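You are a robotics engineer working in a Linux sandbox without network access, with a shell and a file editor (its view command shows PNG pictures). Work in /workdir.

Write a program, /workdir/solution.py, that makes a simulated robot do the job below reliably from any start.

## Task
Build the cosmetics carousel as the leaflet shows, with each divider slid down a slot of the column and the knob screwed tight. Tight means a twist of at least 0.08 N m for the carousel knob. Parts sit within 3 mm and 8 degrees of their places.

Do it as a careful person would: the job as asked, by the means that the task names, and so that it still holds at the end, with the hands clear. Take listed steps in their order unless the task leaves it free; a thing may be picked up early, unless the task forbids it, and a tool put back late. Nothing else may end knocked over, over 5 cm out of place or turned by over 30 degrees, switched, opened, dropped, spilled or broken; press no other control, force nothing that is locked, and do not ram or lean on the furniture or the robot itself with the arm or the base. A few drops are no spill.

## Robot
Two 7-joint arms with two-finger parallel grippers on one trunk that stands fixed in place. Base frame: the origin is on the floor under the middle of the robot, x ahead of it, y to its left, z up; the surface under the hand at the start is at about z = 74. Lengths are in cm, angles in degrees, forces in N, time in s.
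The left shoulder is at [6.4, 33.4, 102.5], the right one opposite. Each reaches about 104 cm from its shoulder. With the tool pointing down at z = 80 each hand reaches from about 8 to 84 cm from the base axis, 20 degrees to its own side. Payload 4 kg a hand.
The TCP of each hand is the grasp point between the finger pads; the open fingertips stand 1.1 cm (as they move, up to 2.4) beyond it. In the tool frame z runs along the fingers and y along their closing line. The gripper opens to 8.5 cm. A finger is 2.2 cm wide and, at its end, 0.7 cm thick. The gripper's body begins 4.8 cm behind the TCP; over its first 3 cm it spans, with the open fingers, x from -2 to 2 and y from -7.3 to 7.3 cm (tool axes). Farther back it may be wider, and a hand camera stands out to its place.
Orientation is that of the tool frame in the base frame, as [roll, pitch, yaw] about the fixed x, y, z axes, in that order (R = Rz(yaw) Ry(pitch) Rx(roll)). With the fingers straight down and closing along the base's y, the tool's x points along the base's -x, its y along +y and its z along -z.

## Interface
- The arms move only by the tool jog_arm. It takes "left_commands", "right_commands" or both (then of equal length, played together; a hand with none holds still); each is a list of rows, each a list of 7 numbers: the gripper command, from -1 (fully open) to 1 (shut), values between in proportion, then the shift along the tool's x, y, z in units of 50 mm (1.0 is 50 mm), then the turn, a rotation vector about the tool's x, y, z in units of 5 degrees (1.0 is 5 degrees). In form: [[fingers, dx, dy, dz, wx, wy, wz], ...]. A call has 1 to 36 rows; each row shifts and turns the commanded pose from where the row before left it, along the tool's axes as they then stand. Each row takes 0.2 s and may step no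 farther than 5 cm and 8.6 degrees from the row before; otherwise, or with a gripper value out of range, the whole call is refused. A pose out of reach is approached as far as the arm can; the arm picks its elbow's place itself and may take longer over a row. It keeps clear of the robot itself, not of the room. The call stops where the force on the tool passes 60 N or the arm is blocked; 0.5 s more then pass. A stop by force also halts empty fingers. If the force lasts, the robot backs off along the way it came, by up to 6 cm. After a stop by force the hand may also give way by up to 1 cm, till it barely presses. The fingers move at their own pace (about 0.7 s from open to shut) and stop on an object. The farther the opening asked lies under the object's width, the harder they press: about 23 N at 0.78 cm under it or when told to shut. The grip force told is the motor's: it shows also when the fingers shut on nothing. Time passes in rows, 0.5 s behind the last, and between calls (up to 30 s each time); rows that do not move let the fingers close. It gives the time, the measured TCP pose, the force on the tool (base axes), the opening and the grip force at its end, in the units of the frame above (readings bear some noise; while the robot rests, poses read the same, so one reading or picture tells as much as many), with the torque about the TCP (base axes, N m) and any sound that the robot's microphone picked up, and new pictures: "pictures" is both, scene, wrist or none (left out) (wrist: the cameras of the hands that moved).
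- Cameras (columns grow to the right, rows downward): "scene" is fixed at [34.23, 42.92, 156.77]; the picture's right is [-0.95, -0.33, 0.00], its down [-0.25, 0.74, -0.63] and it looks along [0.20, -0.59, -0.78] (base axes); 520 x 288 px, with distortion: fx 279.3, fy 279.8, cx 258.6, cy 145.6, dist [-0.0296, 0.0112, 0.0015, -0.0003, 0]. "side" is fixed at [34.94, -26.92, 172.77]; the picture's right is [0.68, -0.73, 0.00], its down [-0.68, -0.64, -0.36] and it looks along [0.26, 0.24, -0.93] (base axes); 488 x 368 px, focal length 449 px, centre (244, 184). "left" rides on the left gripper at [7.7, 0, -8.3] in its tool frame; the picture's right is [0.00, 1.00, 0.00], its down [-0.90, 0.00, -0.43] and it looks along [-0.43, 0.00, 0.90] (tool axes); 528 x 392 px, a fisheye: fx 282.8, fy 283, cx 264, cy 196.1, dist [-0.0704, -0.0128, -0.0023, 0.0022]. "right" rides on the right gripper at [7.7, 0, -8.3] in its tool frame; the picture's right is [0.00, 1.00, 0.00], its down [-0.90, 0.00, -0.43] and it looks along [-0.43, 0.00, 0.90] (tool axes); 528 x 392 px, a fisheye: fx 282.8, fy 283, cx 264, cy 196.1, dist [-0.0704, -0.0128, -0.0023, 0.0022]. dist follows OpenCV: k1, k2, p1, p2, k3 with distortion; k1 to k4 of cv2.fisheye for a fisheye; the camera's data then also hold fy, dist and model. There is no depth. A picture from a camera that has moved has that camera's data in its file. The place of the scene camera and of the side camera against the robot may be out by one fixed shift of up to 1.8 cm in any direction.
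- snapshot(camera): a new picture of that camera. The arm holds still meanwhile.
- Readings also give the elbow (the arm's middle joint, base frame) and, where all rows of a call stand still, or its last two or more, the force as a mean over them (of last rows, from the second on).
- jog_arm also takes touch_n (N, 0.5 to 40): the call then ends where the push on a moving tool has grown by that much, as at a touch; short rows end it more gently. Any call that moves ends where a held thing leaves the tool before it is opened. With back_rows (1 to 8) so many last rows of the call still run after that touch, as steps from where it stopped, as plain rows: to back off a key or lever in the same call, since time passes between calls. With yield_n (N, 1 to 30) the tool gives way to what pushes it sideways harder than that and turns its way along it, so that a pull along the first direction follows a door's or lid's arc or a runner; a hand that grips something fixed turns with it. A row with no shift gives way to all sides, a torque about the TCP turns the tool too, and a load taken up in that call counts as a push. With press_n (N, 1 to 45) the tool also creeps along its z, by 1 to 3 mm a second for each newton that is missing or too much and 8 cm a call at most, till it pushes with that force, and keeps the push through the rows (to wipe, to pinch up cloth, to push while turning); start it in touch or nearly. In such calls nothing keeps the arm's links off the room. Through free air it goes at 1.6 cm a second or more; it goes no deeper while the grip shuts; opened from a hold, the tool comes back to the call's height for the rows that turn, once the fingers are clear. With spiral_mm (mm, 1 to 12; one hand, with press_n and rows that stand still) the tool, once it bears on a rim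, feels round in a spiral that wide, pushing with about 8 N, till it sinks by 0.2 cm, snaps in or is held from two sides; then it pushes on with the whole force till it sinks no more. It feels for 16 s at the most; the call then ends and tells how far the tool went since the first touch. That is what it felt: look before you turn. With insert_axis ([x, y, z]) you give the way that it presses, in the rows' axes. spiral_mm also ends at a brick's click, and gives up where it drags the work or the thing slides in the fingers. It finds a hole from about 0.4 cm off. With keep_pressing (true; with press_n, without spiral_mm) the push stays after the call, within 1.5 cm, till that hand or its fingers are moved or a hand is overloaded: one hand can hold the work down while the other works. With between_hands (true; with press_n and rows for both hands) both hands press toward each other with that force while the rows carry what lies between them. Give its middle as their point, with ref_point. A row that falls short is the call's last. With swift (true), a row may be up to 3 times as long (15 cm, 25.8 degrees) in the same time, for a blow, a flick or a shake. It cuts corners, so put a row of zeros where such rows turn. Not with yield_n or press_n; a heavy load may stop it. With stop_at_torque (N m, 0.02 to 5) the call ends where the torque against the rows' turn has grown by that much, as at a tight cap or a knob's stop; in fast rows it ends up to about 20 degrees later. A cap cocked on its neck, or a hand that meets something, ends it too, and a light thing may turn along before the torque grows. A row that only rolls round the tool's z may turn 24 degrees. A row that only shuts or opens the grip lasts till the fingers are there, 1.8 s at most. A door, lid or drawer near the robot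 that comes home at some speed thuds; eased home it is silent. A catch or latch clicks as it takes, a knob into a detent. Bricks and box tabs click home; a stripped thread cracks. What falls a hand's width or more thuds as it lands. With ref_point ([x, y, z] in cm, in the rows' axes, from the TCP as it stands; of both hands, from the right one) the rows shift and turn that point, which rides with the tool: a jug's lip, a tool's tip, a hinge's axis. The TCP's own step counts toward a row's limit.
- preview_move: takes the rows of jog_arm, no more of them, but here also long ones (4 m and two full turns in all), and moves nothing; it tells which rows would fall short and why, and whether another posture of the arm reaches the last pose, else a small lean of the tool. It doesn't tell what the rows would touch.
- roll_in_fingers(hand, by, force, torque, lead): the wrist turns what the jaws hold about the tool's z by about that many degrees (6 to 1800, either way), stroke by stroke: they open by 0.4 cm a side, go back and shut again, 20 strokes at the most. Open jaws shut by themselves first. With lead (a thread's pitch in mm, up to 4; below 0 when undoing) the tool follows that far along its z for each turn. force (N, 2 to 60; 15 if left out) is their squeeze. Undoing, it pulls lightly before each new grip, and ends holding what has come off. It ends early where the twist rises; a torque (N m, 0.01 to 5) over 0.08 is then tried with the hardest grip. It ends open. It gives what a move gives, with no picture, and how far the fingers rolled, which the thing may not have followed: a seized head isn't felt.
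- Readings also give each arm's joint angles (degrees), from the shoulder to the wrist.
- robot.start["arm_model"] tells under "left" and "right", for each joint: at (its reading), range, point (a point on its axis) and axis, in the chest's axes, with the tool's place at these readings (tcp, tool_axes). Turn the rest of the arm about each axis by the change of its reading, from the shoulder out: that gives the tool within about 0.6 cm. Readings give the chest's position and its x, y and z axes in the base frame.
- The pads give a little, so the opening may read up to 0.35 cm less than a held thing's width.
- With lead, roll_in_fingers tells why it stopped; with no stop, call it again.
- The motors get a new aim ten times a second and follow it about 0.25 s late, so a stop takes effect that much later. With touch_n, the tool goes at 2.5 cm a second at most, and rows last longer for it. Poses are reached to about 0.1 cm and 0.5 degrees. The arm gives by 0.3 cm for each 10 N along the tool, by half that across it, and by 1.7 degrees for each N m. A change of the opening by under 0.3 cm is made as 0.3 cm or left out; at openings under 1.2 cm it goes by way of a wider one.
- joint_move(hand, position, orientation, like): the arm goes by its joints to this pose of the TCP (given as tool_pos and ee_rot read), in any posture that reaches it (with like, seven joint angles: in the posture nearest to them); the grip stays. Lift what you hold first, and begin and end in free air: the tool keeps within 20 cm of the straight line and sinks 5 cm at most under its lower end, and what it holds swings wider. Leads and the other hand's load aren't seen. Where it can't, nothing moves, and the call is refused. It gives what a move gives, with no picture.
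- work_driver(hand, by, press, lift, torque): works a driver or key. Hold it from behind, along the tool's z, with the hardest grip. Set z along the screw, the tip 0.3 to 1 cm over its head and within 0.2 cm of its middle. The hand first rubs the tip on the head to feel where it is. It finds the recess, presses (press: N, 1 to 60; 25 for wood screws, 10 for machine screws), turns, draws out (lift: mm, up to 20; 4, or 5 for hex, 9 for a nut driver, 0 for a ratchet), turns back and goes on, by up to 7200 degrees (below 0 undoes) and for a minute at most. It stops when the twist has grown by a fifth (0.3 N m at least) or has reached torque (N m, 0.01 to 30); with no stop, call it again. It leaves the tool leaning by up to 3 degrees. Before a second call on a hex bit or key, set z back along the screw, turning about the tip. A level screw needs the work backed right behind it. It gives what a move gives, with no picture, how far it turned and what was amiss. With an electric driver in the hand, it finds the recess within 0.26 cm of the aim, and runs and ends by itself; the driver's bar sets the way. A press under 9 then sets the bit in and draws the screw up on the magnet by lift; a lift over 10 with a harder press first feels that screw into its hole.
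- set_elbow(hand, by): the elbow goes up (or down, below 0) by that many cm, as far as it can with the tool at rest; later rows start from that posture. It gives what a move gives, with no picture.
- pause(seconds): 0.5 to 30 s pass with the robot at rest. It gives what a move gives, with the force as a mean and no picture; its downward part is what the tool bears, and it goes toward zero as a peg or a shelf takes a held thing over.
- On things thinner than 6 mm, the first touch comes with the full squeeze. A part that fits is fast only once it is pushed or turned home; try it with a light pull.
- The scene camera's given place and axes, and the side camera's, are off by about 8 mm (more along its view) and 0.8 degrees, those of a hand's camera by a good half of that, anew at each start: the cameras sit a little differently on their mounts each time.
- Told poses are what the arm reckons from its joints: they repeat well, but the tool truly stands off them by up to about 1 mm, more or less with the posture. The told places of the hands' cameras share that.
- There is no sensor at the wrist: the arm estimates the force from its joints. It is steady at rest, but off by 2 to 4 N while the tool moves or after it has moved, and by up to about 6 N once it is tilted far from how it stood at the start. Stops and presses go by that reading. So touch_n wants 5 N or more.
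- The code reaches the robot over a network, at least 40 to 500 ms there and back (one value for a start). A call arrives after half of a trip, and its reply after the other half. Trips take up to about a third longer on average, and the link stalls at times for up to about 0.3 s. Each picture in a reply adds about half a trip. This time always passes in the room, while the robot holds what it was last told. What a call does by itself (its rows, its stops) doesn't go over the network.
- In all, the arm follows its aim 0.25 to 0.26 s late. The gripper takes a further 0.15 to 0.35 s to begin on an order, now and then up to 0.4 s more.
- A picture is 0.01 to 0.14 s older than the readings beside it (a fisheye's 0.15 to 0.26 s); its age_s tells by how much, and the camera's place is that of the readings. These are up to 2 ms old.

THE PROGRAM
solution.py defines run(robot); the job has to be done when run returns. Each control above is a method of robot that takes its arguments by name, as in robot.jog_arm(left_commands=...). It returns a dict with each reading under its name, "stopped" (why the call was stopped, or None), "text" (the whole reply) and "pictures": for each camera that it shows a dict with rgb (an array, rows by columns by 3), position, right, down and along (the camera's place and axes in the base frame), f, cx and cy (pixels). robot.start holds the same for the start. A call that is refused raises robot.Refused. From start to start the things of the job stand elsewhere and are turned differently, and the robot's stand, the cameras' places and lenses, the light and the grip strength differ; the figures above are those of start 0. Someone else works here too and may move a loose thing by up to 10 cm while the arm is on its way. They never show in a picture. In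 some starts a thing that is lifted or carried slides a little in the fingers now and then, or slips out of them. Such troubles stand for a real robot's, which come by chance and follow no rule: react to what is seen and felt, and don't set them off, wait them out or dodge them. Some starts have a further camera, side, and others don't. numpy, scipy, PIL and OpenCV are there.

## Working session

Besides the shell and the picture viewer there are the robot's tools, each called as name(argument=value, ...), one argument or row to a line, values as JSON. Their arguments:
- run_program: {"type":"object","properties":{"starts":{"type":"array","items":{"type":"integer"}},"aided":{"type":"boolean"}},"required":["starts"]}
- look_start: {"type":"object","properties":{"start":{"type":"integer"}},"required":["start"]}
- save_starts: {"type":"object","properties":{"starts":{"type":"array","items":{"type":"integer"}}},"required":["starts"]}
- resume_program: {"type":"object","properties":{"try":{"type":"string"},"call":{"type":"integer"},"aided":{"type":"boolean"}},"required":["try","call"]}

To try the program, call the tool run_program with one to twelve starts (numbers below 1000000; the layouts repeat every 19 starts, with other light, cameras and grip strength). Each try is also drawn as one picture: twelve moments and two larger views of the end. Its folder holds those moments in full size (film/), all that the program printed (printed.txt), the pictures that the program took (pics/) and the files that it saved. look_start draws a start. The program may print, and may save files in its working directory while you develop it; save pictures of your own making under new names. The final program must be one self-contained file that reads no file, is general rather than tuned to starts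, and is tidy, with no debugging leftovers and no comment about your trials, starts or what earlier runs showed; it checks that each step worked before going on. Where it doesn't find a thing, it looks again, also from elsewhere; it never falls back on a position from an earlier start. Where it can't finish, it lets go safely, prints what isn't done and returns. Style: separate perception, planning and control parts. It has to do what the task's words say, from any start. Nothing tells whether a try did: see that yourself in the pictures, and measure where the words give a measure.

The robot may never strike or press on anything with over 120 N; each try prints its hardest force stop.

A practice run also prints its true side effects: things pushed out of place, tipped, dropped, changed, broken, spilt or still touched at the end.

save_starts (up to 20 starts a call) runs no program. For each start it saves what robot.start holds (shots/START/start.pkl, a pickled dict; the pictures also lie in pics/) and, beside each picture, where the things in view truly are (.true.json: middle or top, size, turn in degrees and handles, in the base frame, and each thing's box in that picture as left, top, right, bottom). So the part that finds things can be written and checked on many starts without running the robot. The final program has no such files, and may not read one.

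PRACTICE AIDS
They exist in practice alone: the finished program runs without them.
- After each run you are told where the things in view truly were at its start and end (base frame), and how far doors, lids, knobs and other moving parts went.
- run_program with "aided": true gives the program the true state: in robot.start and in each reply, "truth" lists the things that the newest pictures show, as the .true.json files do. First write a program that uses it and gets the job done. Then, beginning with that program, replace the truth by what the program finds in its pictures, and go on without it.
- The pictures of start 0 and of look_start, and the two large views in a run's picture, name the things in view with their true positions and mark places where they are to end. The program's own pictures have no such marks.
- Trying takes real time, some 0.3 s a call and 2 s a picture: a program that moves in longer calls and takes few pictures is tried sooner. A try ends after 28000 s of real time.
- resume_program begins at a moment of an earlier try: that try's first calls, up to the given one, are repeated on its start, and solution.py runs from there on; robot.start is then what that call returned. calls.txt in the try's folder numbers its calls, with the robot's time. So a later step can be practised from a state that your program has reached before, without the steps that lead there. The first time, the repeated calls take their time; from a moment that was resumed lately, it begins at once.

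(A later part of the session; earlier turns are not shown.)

```bash
cd /workdir && cat src/26_scene.py src/30_reach.py
```

```text
class Cloth:
    """The room that cloth takes beside the board: from where the views agree on a cloth's colour
    at the table, upward as far as they don't show anything else."""

    def __init__(self, views, board):
        self.low, self.cell = np.array([20.0, -90.0, board.position[2] + 1.0]), 1.5
        volume = Volume(views, self.low, self.low + (94, 180, 46), self.cell)
        (blue, shown), (pink, _) = volume.tally("blue"), volume.tally("pink")
        taken = np.maximum(blue, pink) >= 0.55 * shown - 0.1
        beside = np.abs((volume.points[:, :, 0] - board.position) @ board.pose[:3, 1]) > BOARD.half[1]
        taken[:, :, 0] = ndimage.binary_opening(taken[:, :, 0] & (shown[:, :, 0] > 1.5) & beside)
        taken = np.logical_and.accumulate(taken, axis=2)
        self.field = (ndimage.distance_transform_edt(~taken) - 0.6) * self.cell if taken.any() else 99.0 + taken

    def distance(self, points):
        cells = np.moveaxis((points - self.low) / self.cell, -1, 0)
        return ndimage.map_coordinates(self.field, cells, order=1, mode="nearest")


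class Scene:
    """What is known of the things on the table. A part that is held or lost isn't among them."""

    def __init__(self):
        self.things, self.scenery, self.built = {}, [], []
        self.table, self.survey_views = TABLE_GUESS, []

    def others(self, *names):
        return [thing for thing in self.things.values() if thing.name not in names]

    def distance(self, points, ignore=(), most=4.0):
        """How far points are from the nearest surface, up to a limit."""
        gaps = np.minimum(points[:, 2] - self.table, most)
        for cloth in self.scenery[1:]:
            gaps = np.minimum(gaps, cloth.distance(points))
        low, high = points.min(0) - most, points.max(0) + most
        for thing in self.others(*ignore):
            if np.linalg.norm(thing.position - np.clip(thing.position, low, high)) < thing.shape.radius:
                local = (points - thing.position) @ thing.pose[:3, :3]
                near = np.flatnonzero(np.all(np.abs(local) < thing.shape.half + most, axis=1))
                gaps[near] = np.minimum(gaps[near], thing.shape.distance(local[near]))
        return gaps

    def floor(self, point, ignore=()):
        """The height of the first surface under a point."""
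        heights = np.arange(max(point[2], self.table), self.table - 0.1, -0.05)
        solid = self.distance(point * [1, 1, 0] + heights[:, None] * UP, ignore) <= 0
        return float(heights[solid.argmax()])

    def find_setting(self, views):
        """Finds the board, the leaflet and the cloth. Returns whether the board was seen."""
        volume = Volume(views, (28, -66, self.table + 0.4), (112, 66, self.table + 2), 0.75)
        for name, shape in (("board", BOARD), ("leaflet", LEAFLET)):
            others = self.others(name)
            thing, _ = pursue(name, shape, volume.guesses(shape, RESTS[shape], [self.table], others), views, others)
            if thing:
                self.things[name] = thing
        if "board" not in self.things:
            return False
        board = self.things["board"]
        board.pose = pose([*board.position[:2], self.table + BOARD.half[2]], spin(bearing_of(board.pose[:3, 0])))
        self.scenery = [self.things.get("leaflet", board), Cloth(views, board)]
        self.survey_views = views
        return True

    def find_parts(self, names, views):
        """Searches all round the board for parts, the large ones first."""
        volume = self.volume(views, self.things["board"].position - (3, 0, 0), (36, 56), 0.75)
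        for name in sorted(names, key=lambda name: -PARTS[name][0].radius + 9 * (name == "column")):
            thing = self.search(name, volume)
            if thing and thing.shape is DIVIDER and not self.built and abs(thing.axis[2]) > 0.98:
                foot = pose(thing.position - (DIVIDER.half[2] - 0.9) * UP, spin(bearing_of(thing.pose[:3, 0])))
                self.things[f"holder of {name}"] = Thing(f"holder of {name}", HOLDER, foot)

    def volume(self, views, middle, half, cell):
        low, high = middle[:2] - half, middle[:2] + half
        top = max(self.floors(middle, max(half))) + 9.5
        return Volume(views, (*low, self.table + 0.3), (*high, top), cell, self.scenery)

    def floors(self, middle, reach):
        """The heights at which a loose part may rest near a point: the table or board, or the carousel."""
        tops = [self.table + height for name, height in FLOORS.items() if name in self.built]
        near = tops and np.linalg.norm((self.things["foot"].position - middle)[:2]) < reach + 8
        return [self.table + 0.6] + (tops[-2:] if near else [])

    def search(self, name, volume, hints=()):
        """Looks for a part in a volume, first in its usual rests, and notes it if it is there."""
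        shape, others = PARTS[name][0], self.others(name)
        middle = volume.points.mean((0, 1, 2))
        floors, best = self.floors(middle, middle[1] - volume.low[1]), (None, 0.0)
        for rests, levels in ((RESTS[shape], floors), (RESTS[shape] + TUMBLES[shape], floors + [self.table + 2.4])):
            guesses = [place for place in volume.guesses(shape, rests, levels, others)
                       if self.upholds(Thing(name, shape, place))]
            found = pursue(name, shape, [*hints, *guesses], volume.views, others)
            best, hints = found if found[1] > 1.1 * best[1] else best, ()
            if best[1] > SURE:
                break
        return self.note(*best)

    def upholds(self, thing):
        """Whether there is something for a thing to rest on."""
        return self.distance(thing.skin(), [thing.name]).min() < 1.6

    def note(self, thing, score):
        if score > LIKELY and self.upholds(thing):
            if angle_between(thing.axis, UP) < 2.5:
                thing.pose[:3, :3] = turn_onto(thing.axis, UP) @ thing.pose[:3, :3]
            self.things[thing.name] = thing
            return thing
        return None

    def refind(self, name, views):
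        """Finds a part anew in close views, where it was or near by. It is forgotten if it's gone."""
        old = self.things.pop(name)
        thing, score = identify(name, old.shape, [old.pose], views, self.others())
        if score > SURE and old.shape is not KNOB:
            return self.note(thing, score)
        return self.search(name, self.volume(views, old.position, (15, 15), 0.5), [old.pose])

    def bare(self, points):
        """From 0 to 1 for points at table height: did the survey show bare table there?"""
        return np.max([lookup(view.clear() * view.likeness("table"), view.project(points))
                       for view in self.survey_views], axis=0)

    def seats(self, name):
        """The poses that a part may take in the carousel."""
        shape, height = PARTS[name]
        if "foot" not in self.things:
            return SPINS[:0]
        middle = at_height(pose(self.things["foot"].position), self.table + height)
        if shape is not DIVIDER:
            return middle @ (SPINS if shape.round else SPINS[::6])
        slots = middle @ pose(rotation=self.things["column"].pose[:3, :3]) @ SPINS[::6] @ pose([-SLOT_RADIUS, 0, 0])
        filled = [self.things[other].pose for other in self.built if other in DIVIDERS]
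        return np.array([slot for slot in slots if all(level_gap(slot, other) > 2 for other in filled)])

    def seat_of(self, name):
        """The seat in which a part is known to lie, or None."""
        if name not in self.things:
            return None
        place = self.things[name].pose
        seats = [seat for seat in self.seats(name) if agrees(place, seat, 0.4, 0.45, 6)]
        return max(seats, key=lambda seat: seat[:3, 0] @ place[:3, 0], default=None)

    def on_rod(self, thing):
        """Whether a part stands upright round the rod."""
        return "foot" in self.built and agrees(thing.pose, self.things["foot"].pose, 0.5, 10, 15)

    def shows(self, name, seat, height, views):
        """Whether the views show a part at its seat, and not stuck on its way from a height over it."""
        doubt, supports = [0.05, 0.05, 0.01, 0.1, 0.1, 1.5], []
        for rise in [0, *np.arange(0.6, height + 0.15, 0.6)]:
            thing, support = fit(Thing(name, PARTS[name][0], raised(seat, rise)), views, doubt, self.others(name), 6)
            supports.append(support if level_gap(thing.pose, seat) < 0.45 else 0.0)
        return supports[0] > max(LIKELY, max(supports) - 0.03)

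    def move_carousel(self, motion):
        for name in self.built:
            self.things[name] = self.things[name].moved(motion @ self.things[name].pose)

    def find_rod(self, views):
        """Corrects the carousel's place by the tip of its rod. Returns whether that was seen."""
        tip = Thing("rod", ROD_TIP, raised(self.things["foot"].pose, FOOT.half[2] - ROD_TIP.half[2]))
        doubt, others = np.array([0.2, 0.2, 0.015, 0.1, 0.1, 0.1]), self.others("foot")
        found, support = fit(scan(tip, views, doubt, others)[0], views, doubt, others, prior=tip.pose)
        if support > 2 * LIKELY:
            self.move_carousel(pose((found.position - tip.position) * [1, 1, 0]))
        return support > 2 * LIKELY

    def find_body(self, views):
        """Looks round about for the carousel's topmost large part. Returns whether it was seen."""
        guide = self.things[[name for name in self.built if name in GUIDES][-1]]
        reach, others = np.array([15, 15, guide.shape.half[2]]), self.others(*self.built)
        volume = Volume(views, guide.position - reach, guide.position + reach, 0.5, self.scenery)
        guesses = volume.guesses(guide.shape, RESTS[guide.shape][:1], [volume.low[2]], others)
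        thing, score = pursue(guide.name, guide.shape, [guide.pose, *guesses], views, others)
        if score > LIKELY:
            self.move_carousel(pose((thing.position - guide.position) * [1, 1, 0]))
        return score > LIKELY

    def find_turn(self, views):
        """Corrects how far the column, with the dividers in it, has turned about the rod."""
        middle = pose(self.things["foot"].position)
        parts = [self.things[name] for name in self.built if not self.things[name].shape.round]
        for half, step, blur in ((44, 2, 2), (3, 0.5, 0)) if parts else ():
            motions = middle @ np.array([pose(rotation=spin(a)) for a in spread(half, step)]) @ inverse(middle)
            score = -1e-3 * np.abs(spread(half, step))
            for view, name in itertools.product(views, (part.name for part in parts)):
                points, tangents = self.things[name].visible_edges(view, self.others(name))
                score += view.backing(motions @ self.things[name].pose, points, tangents, blur)
            self.move_carousel(motions[score.argmax()])

    def find_carousel(self, views):
        """Finds the carousel anew. Returns whether it was seen."""
        if not self.find_rod(views):
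            if not self.find_body(views):
                return False
            self.find_rod(views)
        self.find_turn(views)
        return True


def agrees(a, b, gap, rise, tilt):
    """Whether two poses of a thing agree in level place, in height and in the line of their axes."""
    upright = abs(a[:3, 2] @ b[:3, 2]) > np.cos(np.radians(tilt))
    return level_gap(a, b) < gap and abs(a[2, 3] - b[2, 3]) < rise and upright


def explained(thing, view, others):
    """How many separate spots of edge, beside its own colour, a thing explains in a view, less
    those that it lacks. Spots count the more, the rarer their direction is."""
    points, tangents = thing.visible_edges(view, others)
    if len(points) < 8:
        return 0.0
    marks = Marks(view, thing.pose, points, tangents, 2.5)
    spots = 1 / (np.linalg.norm(marks.pixels - marks.pixels[:, None], axis=2) < 2.5).sum(1)
    weights = spots / np.sqrt((marks.normals @ marks.normals.T) ** 8 @ spots)
    sides = marks.pixels + np.array([[[3]], [[-3]]]) * marks.normals
    coloured = 0.4 + 0.6 * lookup(view.likeness(thing.shape.colour), sides).max(0)
    return spots.sum() * np.average(marks.misses(thing.pose, 2.0)[1] * coloured - CHANCE, weights=weights)


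def find_in_hand(held, view, others):
    """Fits a held thing, given in the tool's frame. The jaws fix it along their closing line, but
    it may have slid between them, most likely downward, or swung about the pads."""
    others = [other.moved(inverse(view.tool) @ other.pose) for other in others]
    down = unit(-view.tool[2, :3] * [1, 0, 1])
    across, pivot, view = np.cross(Y, down), apply(inverse(held.pose), PADS), view.in_tool_frame()

    def oddness(places):
        slide = places[..., :3, :3] @ pivot + places[..., :3, 3] - PADS
        angle = np.degrees(np.arccos(np.clip(places[..., :3, 2] @ held.axis, -1, 1)))
        fall = slide @ down
        return (np.log1p(np.square(fall / np.where(fall > 0, 0.5, 0.2)))
                + 1.7 * np.log1p(np.square(slide @ across / 0.15)) + 1.7 * np.log1p(np.square(angle / 2.5)))

    slides, rough = grid(np.arange(-1.2, 3.4, 0.15), spread(0.9, 0.15)) @ [down, across], []
    for angle in (*spread(6, 1.5), *range(-45, -8, 3), *range(9, 46, 3)):
        swung = held.moved(pose(PADS, turn(angle * Y)) @ pose(-PADS) @ held.pose)
        places = shifted(np.tile(swung.pose, (len(slides), 1, 1)), slides)
        points, tangents = swung.moved(shifted(swung.pose, 0.5 * down)).visible_edges(view, others, 400)
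        score = 60 * view.backing(places, points, tangents, 2) / (len(points) + 30) - oddness(places)
        rough.append((score.max(), places[score.argmax()]))
    starts = [shifted(held.pose, fall * down) for fall in (0, 0.3, 0.6, 0.9, 1.2)]
    starts += [place for _, place in sorted(rough, key=lambda entry: -entry[0])[:5]]
    doubt = np.diag([0, 0.03, 0, 0.4, 0.75, 0.4])
    doubt[:3, [0, 2, 4]] = np.c_[0.04 * across, 0.2 * down, np.radians(np.cross(0.75 * Y, held.position - PADS))]
    fits = [fit(held.moved(place), [view], doubt, others)[0] for place in starts]
    return max(fits, key=lambda thing: explained(thing, view, others) - oddness(thing.pose))


# ==================================================================================================
# Planning
# ==================================================================================================


class Reach:
    """What one arm can do, reckoned with its elbow up."""

    def __init__(self, side, start):
        joints = np.array(start["arm_model"][side]["point"], float)
        chest = pose(start["chest position"], np.array(start["chest axes"], float).T)
        self.shoulder = apply(chest, joints[1])
        self.upper, self.fore = (np.linalg.norm(joints[i + 2] - joints[i]) for i in (1, 3))

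    def to_wrist(self, tool):
        return tool[..., :3, 3] - TOOL_LENGTH * tool[..., :3, 2] - self.shoulder

    def azimuth(self, tool):
        return bearing_of(self.to_wrist(tool))

    def posture(self, tool):
        """For tool poses: the reach that is left, and in degrees the upper arm's lean from upright
        and the wrist's bend and twist."""
        way = self.to_wrist(tool)
        length = np.linalg.norm(way, axis=-1)
        rise = np.arcsin(way[..., 2] / length)
        upper, fore = (np.arccos(np.clip((a * a + length ** 2 - b * b) / (2 * a * length), -1, 1))
                       for a, b in ((self.upper, self.fore), (self.fore, self.upper)))
        forearm = unit(way * [1, 1, 0]) * np.cos(rise - fore)[..., None] + UP * np.sin(rise - fore)[..., None]
        x, y, z = (np.sum(forearm * tool[..., :3, axis], -1) for axis in range(3))
        angles = np.degrees([np.pi / 2 - rise - upper, np.arccos(z), np.arctan2(y, x)])
        return self.upper + self.fore - length, *angles

    def strain(self, tool):
        """A cost for tool poses that grows toward the arm's limits and is infinite beyond them."""
        spare, lean, bend, twist = self.posture(tool)
        across = -np.sign(self.shoulder[1]) * self.azimuth(tool)
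        cost = (np.maximum(5 - spare, 0) ** 2 / 4 + np.maximum(14 - lean, 0) ** 2 / 30 + (twist / 130) ** 4
                + np.maximum(bend - 90, 0) ** 2 / 100 + np.maximum(30 - bend, 0) ** 2 / 100
                + np.maximum(across - 56, 0) ** 2 / 100)
        within = (spare > 1.0) & (spare < 45) & (lean > 0) & (bend < 110) & (np.abs(twist) < 158) & (across < 75)
        return np.where(within, cost, np.inf)

    def sweep(self, start, azimuth, waypoints, step, turn_step=8.0):
        """The tool poses, one for each row, that lead through the waypoints, easing at each. The
        hand turns the way that keeps its twist in range; azimuth is that of the start, unwrapped."""
        poses, place, angles = [], start[:3, 3], np.r_[azimuth, facing_angles(start[:3, :3])[1:]]
        for waypoint in waypoints:
            goal = facing_angles(waypoint[:3, :3])
            near = angles[0] if abs(wrap(goal[0] - angles[0])) < 12 else self.azimuth(waypoint)
            goal[0] = near + wrap(goal[0] - near)
            shift, change = waypoint[:3, 3] - place, goal - angles
            rows = max(np.linalg.norm(shift) / step, (np.hypot(*change[:2]) + abs(change[2])) / turn_step)
            shares = np.ones(int(rows) + (2 if rows > 1 else 1))
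            shares[[0, -1]] = 0.5
            for share in np.cumsum(shares) / shares.sum():
                poses.append(pose(place + share * shift, facing(*(angles + share * change))))
            place, angles = waypoint[:3, 3], goal
        return poses
```

```bash
cd /workdir && cat src/32_plan.py
```

```text
# How a shape is pinched, in its own frame: the point between the pads, the closing line, the width
# there, the least height of the finger tips, and from how far over its seat it is let go (None for a
# pinch that can't seat it).
Pinch = collections.namedtuple("Pinch", "anchor axis width floor drop")
# Where a part is to go: its possible poses with a cost for each, how far above them it sets out,
# and whether that is its seat in the carousel.
Goal = collections.namedtuple("Goal", "places costs rise final")
# A grip: the arm, its tool pose, the part's pose in the tool frame, the pinch and the goal it serves.
Plan = collections.namedtuple("Plan", "arm tool hold pinch goal")

FLIP = pose(rotation=turn([180, 0, 0]))
PINCHES = {
    FOOT: [Pinch((0, 0, 5.2), Y, 0.8, -9, 0.0)],
    BEARING: [Pinch((0, 0, 0), Y, 5.1, -0.55, 0.3)],
    LARGE_DISH: [Pinch((8.33, 0, 0), sign * X, 0.3, -0.5, 0.15) for sign in (1, -1)],
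    COLUMN: [Pinch((0, 0, 3.2), Y, 3.6, -9, 0.1), Pinch((0, 0, 1.0), Y, 3.6, -9, 0.2)],
    DIVIDER: [Pinch((0.5, 0, 3.15), sign * Y, 0.4, -9, 0.1) for sign in (1, -1)]
    + [Pinch((0, 0, z), sign * X, 6.8, -9, drop) for sign in (1, -1) for z, drop in ((3.6, 4.4), (1, None))],
    SMALL_DISH: [Pinch((5.05, 0, 0), sign * X, 0.3, -0.17, 0.15) for sign in (1, -1)],
    WASHER: [Pinch((0, 0, 0), Y, 2.7, -0.4, 0.35)],
    KNOB: [Pinch((0, 0, 0.6), Y, 2.8, -9, 0.25)],
}
# The turns that lay a shape on its side, about the line along which it is then pinched.
LYING = {COLUMN: 90 * Y, KNOB: 90 * Y, DIVIDER: 90 * X}
LEANS = (-45, -36, -25, -12, 0, 12, 24, 35, 45, 55, 63)
PAD_HALF = 1.1


def opening_for(pinch):
    return min(pinch.width + 2.2, OPEN)


def equivalents(thing):
    """The poses of a thing that look alike."""
    if thing.shape.round:
        tipped = spin(bearing_of(thing.axis)) @ turn([0, angle_between(thing.axis, UP), 0])
        return pose(thing.position, tipped) @ SPINS
    spins = SPINS[::6] if thing.shape is COLUMN else SPINS[:1]
    return thing.pose @ np.concatenate([spins, spins @ FLIP])


def slant(tools):
    """A cost for tool poses that lean, most of all sideways or with the camera low."""
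    x, y, z = np.degrees(np.arcsin(np.clip(np.moveaxis(tools[..., 2, :3], -1, 0), -1, 1)))
    return np.where(x > 0, x / 55, x / 30) ** 2 + (y / 12) ** 2 + np.maximum(z + 25, 0) ** 2 / 30


class Planner:
    """Chooses grips, places and ways that the arms can reach and that keep clear of the scene."""

    def __init__(self, scene, arms):
        self.scene, self.arms, self.failed = scene, arms, []

    def room(self, tool, width, held=None, ignore=()):
        """The least gap that the hand, and what it holds, keep to the scene."""
        points, margins = hand_skin(round(width * 5) / 5)
        gap = (self.scene.distance(apply(tool, points), ignore) - margins).min()
        if held:
            gap = min(gap, self.scene.distance(apply(tool, held.skin()), ignore).min())
        return float(gap)

    def effort(self, arm, tools, rise):
        """The cost of working at tool poses, and up to some height over them."""
        cost = slant(tools) + (arm.reach.strain(tools) + arm.reach.strain(raised(tools, rise))) / 2
        return cost + sum(3.0 * alike(tools, tool) for tool in self.failed)

    def grasps(self, thing):
        """Yields the pinches of a thing, each with a pose of the thing and tool poses that make it."""
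        ground = self.scene.floor(thing.position, [thing.name]) + 0.06
        for place, pinch in itertools.product(equivalents(thing), PINCHES[thing.shape]):
            closing, anchor = place[:3, :3] @ pinch.axis, apply(place, np.array(pinch.anchor, float))
            if abs(closing[2]) > 0.6:
                continue
            down = unit(closing[2] * closing - UP)
            upright = np.column_stack([np.cross(closing, down), closing, down])
            floor = max(ground, anchor[2] + pinch.floor - pinch.anchor[2])
            tools = []
            for lean in LEANS:
                rotation = upright @ turn([0, lean, 0])
                lowest = anchor[2] - np.abs(rotation[2]) @ (PAD_HALF, pinch.width / 2 + 0.72, PAD_HALF)
                focus = anchor + max(floor - lowest, 0) / down[2] * down
                tools.append(pose(focus - (finger_tip(pinch.width) - PAD_HALF) * rotation[:, 2], rotation))
            yield pinch, place, np.array(tools)

    def ends(self, arm, hold, pinch, goal):
        """The tool poses that put a held thing at a goal's places, and their costs."""
        drop = pinch.drop if goal.final else 0.15
        tools = raised(goal.places @ inverse(hold), drop)
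        return tools, self.effort(arm, tools, goal.rise) + goal.costs + drop

    def best_end(self, name, pinch, tools, costs):
        """Index and cost of the cheapest end pose at which the hand has room to hold and to let go."""
        for index in np.argsort(costs)[:12]:
            widths = (pinch.width, opening_for(pinch))
            if costs[index] < np.inf and all(self.room(tools[index], w, ignore=[name]) > -0.1 for w in widths):
                return index, costs[index]
        return None, np.inf

    def crowding(self, name, tool, pinch):
        """A cost for the lack of room round a grasp; infinite where the hand would touch."""
        opening = opening_for(pinch)
        if self.room(tool, opening) < -0.03 or self.room(tool, pinch.width, ignore=[name]) < -0.1:
            return np.inf
        least = min(self.room(raised(tool, rise), opening) for rise in (0.6, 2.5, 5))
        return 6 * max(0.6 - least, 0) if least > 0 else np.inf

    def transfer(self, thing, goal, limit, earlier=None):
        """The best way to pick a thing up so that the same grip also sets it at the goal, or None
        if all cost more than the limit. An earlier plan is kept unless another is clearly better."""
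        options = []
        for (pinch, place, tools), arm in itertools.product(self.grasps(thing), self.arms):
            costs = 0.5 * self.effort(arm, tools, 6) + 0.005 * level_gap(arm.pose, place)
            if earlier and arm is earlier.arm:
                costs -= alike(tools, earlier.tool)
            for tool, cost in zip(tools[costs < limit], costs[costs < limit]):
                hold = inverse(tool) @ place
                askew = thing.shape is KNOB and angle_between(-hold[:3, 2], UP) > 3
                if goal.final and (askew or pinch.drop is None):
                    continue
                ends = self.ends(arm, hold, pinch, goal)
                options.append((cost + ends[1].min(), cost, Plan(arm, tool, hold, pinch, goal), ends))
        best, least = None, limit
        for bound, cost, plan, ends in sorted(options, key=lambda option: option[0]):
            if bound >= least:
                break
            cost += self.crowding(thing.name, plan.tool, plan.pinch)
            if cost < least:
                cost += self.best_end(thing.name, plan.pinch, *ends)[1]
                best, least = (plan, cost) if cost < least else (best, least)
        return best

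    def free_spot(self, name, wish, radius):
        """The place on the bare table in front of the board, near the wished one, with room round it."""
        front = self.scene.things["board"].position[0] - BOARD.half[0]
        spots = grid(np.arange(front - 18, front - 3, 1.5), spread(42, 1.5), [self.scene.table])
        costs = 0.1 * np.linalg.norm(spots[:, :2] - wish, axis=1)
        for thing in self.scene.others(name):
            gaps = thing.distance(spots + min(thing.position[2] - self.scene.table, 3) * UP)
            costs += np.maximum(radius - 5 * (thing.shape is BOARD) - gaps, 0) ** 2 / 8
        for offset in (np.zeros(3), *(0.5 * radius * heading(angle) for angle in range(0, 360, 60))):
            costs += 1 - self.scene.bare(spots + offset)
        return spots[costs.argmin()]

    def free_places(self, name, height):
        """Poses of any heading over the free table: in the middle for the foot, else to either side."""
        shape = PARTS[name][0]
        wishes = [((46, 0), 15)] if shape is FOOT else [((54, y), shape.half[0] + 10) for y in (-24, 24)]
        return np.concatenate([pose(self.free_spot(name, *wish) + height * UP) @ SPINS for wish in wishes])

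    def detour(self, name, places):
        """A cost for carrying a part far, the farther the more."""
        thing = self.scene.things.get(name)
        return 0.01 * np.linalg.norm(places[:, :3, 3] - thing.position, axis=1) if thing else 0.0

    def standing(self, name):
        """The goal of setting a part upright on the free table."""
        places = self.free_places(name, PARTS[name][0].half[2])
        return Goal(places, self.detour(name, places), 4.0, False)

    def lying(self, name):
        """The goal of laying a part on the free table, turned so that it can be stood up from there."""
        shape = PARTS[name][0]
        tipped = [pose(rotation=turn(sign * LYING[shape])) for sign in (1, -1)]
        spots = self.free_places(name, np.abs(tipped[0][2, :3]) @ shape.half)
        places, costs = np.concatenate([spots @ tip for tip in tipped]), []
        for place in places:
            ways = bearing_of(-place[:3, 2]) + np.array([0] if shape is KNOB else [0, 180])
            tools = np.array([pose(place[:3, 3] + 2 * UP, facing(way + back, lean))
                              for way in ways for back, lean in ((0, 55), (180, -36))])
            efforts = np.min([self.effort(arm, tools, 6) for arm in self.arms], axis=0)
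            costs.append(min([20.0] + [effort for tool, effort in zip(tools, efforts)
                                       if effort < 20 and self.room(tool, 5, ignore=[name]) > 0]))
        return Goal(places, np.array(costs) + self.detour(name, places), 4.0, False)

    def as_held(self, arm):
        """The goal of setting a part on the free table in the way that it hangs in the hand."""
        hanging = pose(rotation=(arm.pose @ arm.held.pose)[:3, :3])
        places = self.free_places(arm.held.name, -apply(hanging, arm.held.shape.skin)[:, 2].min()) @ hanging
        return Goal(places, 0.01 * np.linalg.norm(places[:, :3, 3] - arm.pose[:3, 3], axis=1), 4.0, False)

    def seated(self, name):
        """The goal of setting a part in its seat, from over the rod's tip or the column's top."""
        shape, height = PARTS[name]
        entry = PARTS["column"][1] + COLUMN.half[2] if shape is DIVIDER else 2 * FOOT.half[2]
        return Goal(self.scene.seats(name), 0.0, entry - height + shape.half[2], True)

    def next_move(self, name, earlier=None, regrips=0):
        """Plans a part's way to its seat; if no grip serves well for that, to a better rest. The
        more often the part was set down already, the more awkward a grip is accepted."""
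        thing = self.scene.things[name]
        rests = [self.standing, self.lying][:1 + (thing.shape in LYING)][::-1 if name in DIVIDERS else 1]
        goals = [functools.lru_cache(goal) for goal in [self.seated] * (name != "foot") + rests]
        usual = 6 + 3 * regrips + 5 * (name in DIVIDERS)
        for limit, goal in itertools.product((usual, usual + 5, 40), goals):
            plan = self.transfer(thing, goal(name), limit, earlier)
            if plan:
                return plan
        return None

    def drag(self, thing):
        """For a part that can't be gripped where it lies: an arm, the tool pose at which its shut
        fingers bear on the part, and the level shift that takes the part into the open. Or None."""
        skin, ignore = thing.skin(), [thing.name]
        around = thing.position + grid(spread(9, 1.5), spread(9, 1.5), [0.3, 2, 4, 7])
        shifts = [length * heading(angle) for length in (4, 8) for angle in range(0, 360, 30)]
        shifts = [shift for shift in shifts if all(
            self.scene.distance(skin + share * shift + 0.3 * UP, ignore).min() > -0.1 for share in (0.3, 0.6, 1))]
        spots = thing.position + grid(*[spread(1, 1) * 0.3 * thing.shape.radius] * 2, [0])
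        tools = []
        for spot in spots[np.argsort(np.linalg.norm(spots - thing.position, axis=1))]:
            under = skin[np.linalg.norm((skin - spot)[:, :2], axis=1) < 0.9, 2]
            for azimuth, lean in grid(range(-90, 91, 45), (0, 25)) if len(under) else ():
                rotation = facing(azimuth, lean)
                tools.append(pose([*spot[:2], under.max()] - finger_tip(0) * rotation[:, 2], rotation))
        for shift in sorted(shifts, key=lambda shift: np.mean(self.scene.distance(around + shift, ignore) < 0.2)):
            for tool, arm in itertools.product(tools, self.arms):
                way = np.array([raised(tool, 4), tool, shifted(tool, shift / 2), shifted(tool, shift)])
                if self.effort(arm, way, 4).max() < 6 and all(self.room(t, 0, ignore=ignore) > 0.1 for t in way):
                    return arm, tool, shift
        return None

    def vantages(self, arm, tool, points):
        """Yields tool poses, level with a given one, from which the camera sees points past the hand
        and its load, the best first, each with its line of sight."""
        view = arm.camera.foresee(tool, arm.width if arm.held else arm.opening).holding(arm.held)
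        shifts = grid(spread(15, 1.5), spread(15, 1.5), [0])
        seeming = (points - shifts[:, None]).reshape(-1, 3)
        seen = view.in_frame(view.project(seeming), 30) & ~view.behind_hand(seeming, 0.3)
        rays = points.mean(0) - shifts - view.eye
        tools = shifted(np.tile(tool, (len(shifts), 1, 1)), shifts)
        costs = (30 * (1 - seen.reshape(len(shifts), -1).mean(1)) + np.linalg.norm(rays, axis=1)
                 + 0.5 * np.linalg.norm(shifts, axis=1) + arm.reach.strain(tools))
        for index in np.argsort(costs)[:200]:
            if costs[index] < np.inf and self.room(tools[index], max(arm.width, arm.opening), arm.held) > 0.5:
                yield tools[index], rays[index]

    def peeks(self, arm, tool, thing):
        """Two tool poses from which to look at a thing under the hand: one from the side, and one
        close over a given pose."""
        low = raised(tool, 5)
        sight = thing.position - arm.camera.foresee(low, OPEN).eye
        for high, ray in self.vantages(arm, raised(tool, 9), thinned(thing.skin(), 24)):
            if angle_between(ray, sight) > 16:
                return high, low
        return raised(tool, 8), low

    def sights(self, arm, tool, points):
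        """Two vantages, level with a tool pose, that show points from different sides; the better
        one comes last."""
        vantages = self.vantages(arm, tool, points)
        best, sight = next(vantages, (tool, UP))
        return [*itertools.islice((other for other, ray in vantages if angle_between(ray, sight) > 22), 1), best]

    def overlook(self, point):
        """An arm and a tool pose that show the table round a point from above, or None."""
        tools = np.array([pose([*(point - back * heading(azimuth))[:2], self.scene.table + height], facing(azimuth, lean))
                          for azimuth in range(-90, 91, 30) for height in (21, 26)
                          for lean, back in ((0, 0), (20, 6), (35, 13))])
        costs = [(cost + 0.02 * level_gap(arm.pose, tools[index]), index, arm)
                 for arm in self.arms if not arm.held for index, cost in enumerate(self.effort(arm, tools, 0))]
        for cost, index, arm in sorted(costs, key=lambda entry: entry[0]):
            if cost < 10 and self.room(tools[index], OPEN) > 2:
                return arm, tools[index]
        return None

    def way_out(self, arm, least):
        """The lowest tool pose straight over the present one at which the hand and its load are free."""
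        tools = [raised(arm.pose, rise) for rise in np.arange(least, 17, 0.5)]
        return next((tool for tool in tools if self.room(tool, arm.width, arm.held) > 0.8), tools[-1])

    def rest(self, arm):
        """A tool pose to the arm's own side that leaves the table to the other arm."""
        side = np.sign(arm.reach.shoulder[1])
        tools = [pose([x, side * y, self.scene.table + z], facing(0))
                 for x, y, z in ((44, 50, 27), (36, 62, 27), (46, 48, 36), (46, 38, 27))]
        return max(tools, key=lambda tool: min(self.room(tool, OPEN), 2.5))

    def ways(self, arm, goal):
        """Yields lists of waypoints to a tool pose: straight, then over ever greater heights."""
        def pulled_in(tool):
            inward = unit((arm.reach.shoulder - tool[:3, 3]) * [1, 1, 0])
            choices = [shifted(tool, pull * inward) for pull in (0, 3, 6, 10, 15, -5, -10)]
            return next((choice for choice in choices if arm.reach.strain(choice) < 4), tool)

        yield [goal]
        start = arm.pose
        for rise in (0, 2, 4, 7, 10, 14, 18, 23):
            height = max(start[2, 3], goal[2, 3]) + rise
            first, last = (pulled_in(at_height(end, height)) for end in (start, goal))
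            yield [first, last, goal]
            upright = [pulled_in(pose(end[:3, 3], facing(facing_angles(end[:3, :3])[0]))) for end in (first, last)]
            yield [first, *upright, last, goal]
            middle = (first[:3, 3] + last[:3, 3]) / 2 - arm.reach.shoulder
            easy = pose(arm.reach.shoulder + 48 * unit(middle * [1, 1, 0]), facing(bearing_of(middle)))
            yield [first, at_height(easy, height), last, goal]

    def route(self, arm, goal):
        """Waypoints to a tool pose, in reach and clear of the scene, or None."""
        width = arm.width if arm.held else max(arm.width, arm.opening)
        ends = [(end, self.room(end, width, arm.held)) for end in (arm.pose, goal)]
        best, least = None, 1.5
        for way in self.ways(arm, goal):
            way = [b for a, b in zip([arm.pose, *way], way) if b is goal or not alike(a, b, 0.3, 1)]
            tools = np.array(arm.sweep(way, 2.0, 6.0))
            if np.isinf(arm.reach.strain(tools[2:])).any():
                continue
            lack = 0.0
            for tool in tools:
                wanted = min(2.0, *(gap + 0.15 * level_gap(tool, end) for end, gap in ends))
                gap = self.room(tool, width, arm.held)
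                lack = max(lack, (wanted - gap) * (1 if gap > 0.3 else 5))
                if lack >= least:
                    break
            if lack < 0.15:
                return way
            best, least = (way, lack) if lack < least else (best, least)
        return best
```

```bash
cd /workdir && cat src/40_control.py
```

```text
# ==================================================================================================
# Control
# ==================================================================================================


TOUCH = 7.0
PRESS = 8.0
TIGHT = 0.15
THREAD_PITCH = 1.25


class Trouble(Exception):
    """A step didn't go as planned; it may be tried again."""


class OutOfReach(Trouble):
    """An arm couldn't take up a pose."""

    def __init__(self, arm, how):
        super().__init__(f"the {arm.side} arm {how} a pose")
        self.arm = arm


class BadGrip(Trouble):
    """A part is held in a way that doesn't serve."""


class Link:
    """The robot, and its latest readings."""

    def __init__(self, robot):
        self.robot, self.readings = robot, robot.start

    def call(self, control, **arguments):
        """Runs a control and returns why it was stopped, or None."""
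        try:
            self.readings = getattr(self.robot, control)(**arguments)
        except self.robot.Refused as refusal:
            raise Trouble(f"{control} was refused: {refusal}") from refusal
        return self.readings["stopped"]

    def jog(self, rows, **options):
        """Plays the rows of one or both hands, given by side, in calls of the allowed length."""
        count = max(map(len, rows.values()))
        rows = {side: some + [some[-1][:1] + [0.0] * 6] * (count - len(some)) for side, some in rows.items()}
        for first in range(0, count, 36):
            commands = {f"{side}_commands": some[first:first + 36] for side, some in rows.items()}
            stopped = self.call("jog_arm", **commands, **options)
            if stopped:
                return stopped
        return None


class Arm:
    """One arm with its gripper and its camera."""

    def __init__(self, link, side):
        self.link, self.side = link, side
        self.reach = Reach(side, link.readings)
        self.opening, self.held, self.plan = OPEN, None, None
        self.camera = Camera(link.readings["pictures"][side], self.pose)

    def reading(self, name):
        return self.link.readings[f"{self.side}_{name}"]

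    @property
    def pose(self):
        rotation = Rotation.from_euler("xyz", self.reading("ee_rot"), degrees=True)
        return pose(self.reading("tool_pos"), rotation.as_matrix())

    @property
    def width(self):
        return float(np.clip(self.reading("grip_width"), 0, OPEN))

    @property
    def azimuth(self):
        """The hand's azimuth, unwrapped by the last joint's angle."""
        twist = self.reading("joint angles")[6] * (-1 if self.side == "left" else 1)
        rough = self.reach.azimuth(self.pose) + twist
        return rough + wrap(facing_angles(self.pose[:3, :3])[0] - rough)

    def sweep(self, waypoints, step=4.5, turn_step=8.0):
        return self.reach.sweep(self.pose, self.azimuth, waypoints, step, turn_step)

    def rows(self, poses):
        fingers, rows = 1 - 2 * self.opening / OPEN, []
        for before, after in zip([self.pose, *poses], poses):
            step = inverse(before) @ after
            rows.append([float(v) for v in (fingers, *step[:3, 3] / 5, *turn_vector(step[:3, :3]) / 5)])
        return rows

    def rows_through(self, waypoints, step=4.5):
        """Rows that lead through the waypoints and let the arm come to rest at the last."""
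        return self.rows(self.sweep(waypoints, step) + [waypoints[-1]] * 2)

    def move(self, *waypoints, step=4.5, **options):
        """Moves through the waypoints and returns why the move was stopped, or None."""
        return self.link.jog({self.side: self.rows_through(waypoints, step)}, **options)

    def go(self, *waypoints, step=4.5):
        """Moves through free air, and makes sure that the hand has arrived with its load."""
        stopped = self.move(*waypoints, step=step)
        if self.held and not self.grips():
            raise Trouble(f"the {self.held.name} slipped out of the fingers")
        if stopped:
            raise Trouble(f"a move was stopped: {stopped}")
        if not alike(self.pose, waypoints[-1], 0.6, 3):
            raise OutOfReach(self, "fell short of")

    def lower(self, *waypoints, step=0.5, touch=TOUCH):
        """Goes down through the waypoints, or until it touches something. Returns the height that is left."""
        for _ in range(4):
            before = self.pose[2, 3]
            ahead = [waypoint for waypoint in waypoints[:-1] if waypoint[2, 3] < before]
            stopped = self.move(*ahead, waypoints[-1], step=step, touch_n=touch)
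            left, bears = self.pose[2, 3] - waypoints[-1][2, 3], self.reading("force")[2] > touch - 2
            if not stopped or bears or left < 0.2 or before - self.pose[2, 3] < 0.15:
                break
        return left

    def grip(self, opening):
        self.opening = opening
        self.link.jog({self.side: self.rows([self.pose])})

    def grips(self):
        """Whether the jaws are as far apart as the planned pinch has it."""
        width = self.plan.pinch.width
        return max(width - 0.45, 0.1) < self.width < width + 0.45

    def press_down(self, poses, **options):
        down = [float(part) for part in -self.pose[2, :3]]
        self.link.jog({self.side: self.rows(poses)}, press_n=PRESS, insert_axis=down, **options)

    def feel_for_hole(self, width_mm):
        """Lets what the hand holds feel its way down into a hole that it has just missed."""
        self.press_down([self.pose] * 3, spiral_mm=width_mm)

    def drag(self, shift):
        """Slides what lies under the finger tips along the table."""
        self.press_down([self.pose] * 3 + self.sweep([shifted(self.pose, shift)], 0.6))

    def roll(self, angle, torque):
        """Turns what the jaws hold along a thread. Returns whether the twist rose to the torque."""
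        stopped = self.link.call("roll_in_fingers", hand=self.side, by=angle, force=15, torque=torque,
                                 lead=float(np.copysign(THREAD_PITCH, angle)))
        return "torque" in (stopped or "")

    def unscrew(self):
        """Undoes the nut between the jaws until they hold it free of its thread."""
        for _ in range(5):
            self.roll(-900, 3 * TIGHT)
            if self.grips():
                return
        raise Trouble("the knob doesn't come off its thread")

    def raise_elbow(self):
        with contextlib.suppress(Trouble):
            self.link.call("set_elbow", hand=self.side, by=15)

    def wound_up(self):
        """Whether the joints have strayed far from the posture that the plans reckon with."""
        joints = self.reading("joint angles")
        return joints[1] < 0 or max(abs(joints[2]), abs(joints[4])) > 110

    def unwind(self, tool):
        angles = Rotation.from_matrix(tool[:3, :3]).as_euler("xyz", degrees=True)
        self.link.call("joint_move", hand=self.side, position=tool[:3, 3].tolist(), orientation=angles.tolist(),
                       like=[0, 25, 0, 80, 0, 75, 0])

    def shot(self):
        return self.link.robot.snapshot(camera=self.side)["pictures"][self.side], self.pose

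    def look(self):
        return self.camera.view(*self.shot(), self.width)
```

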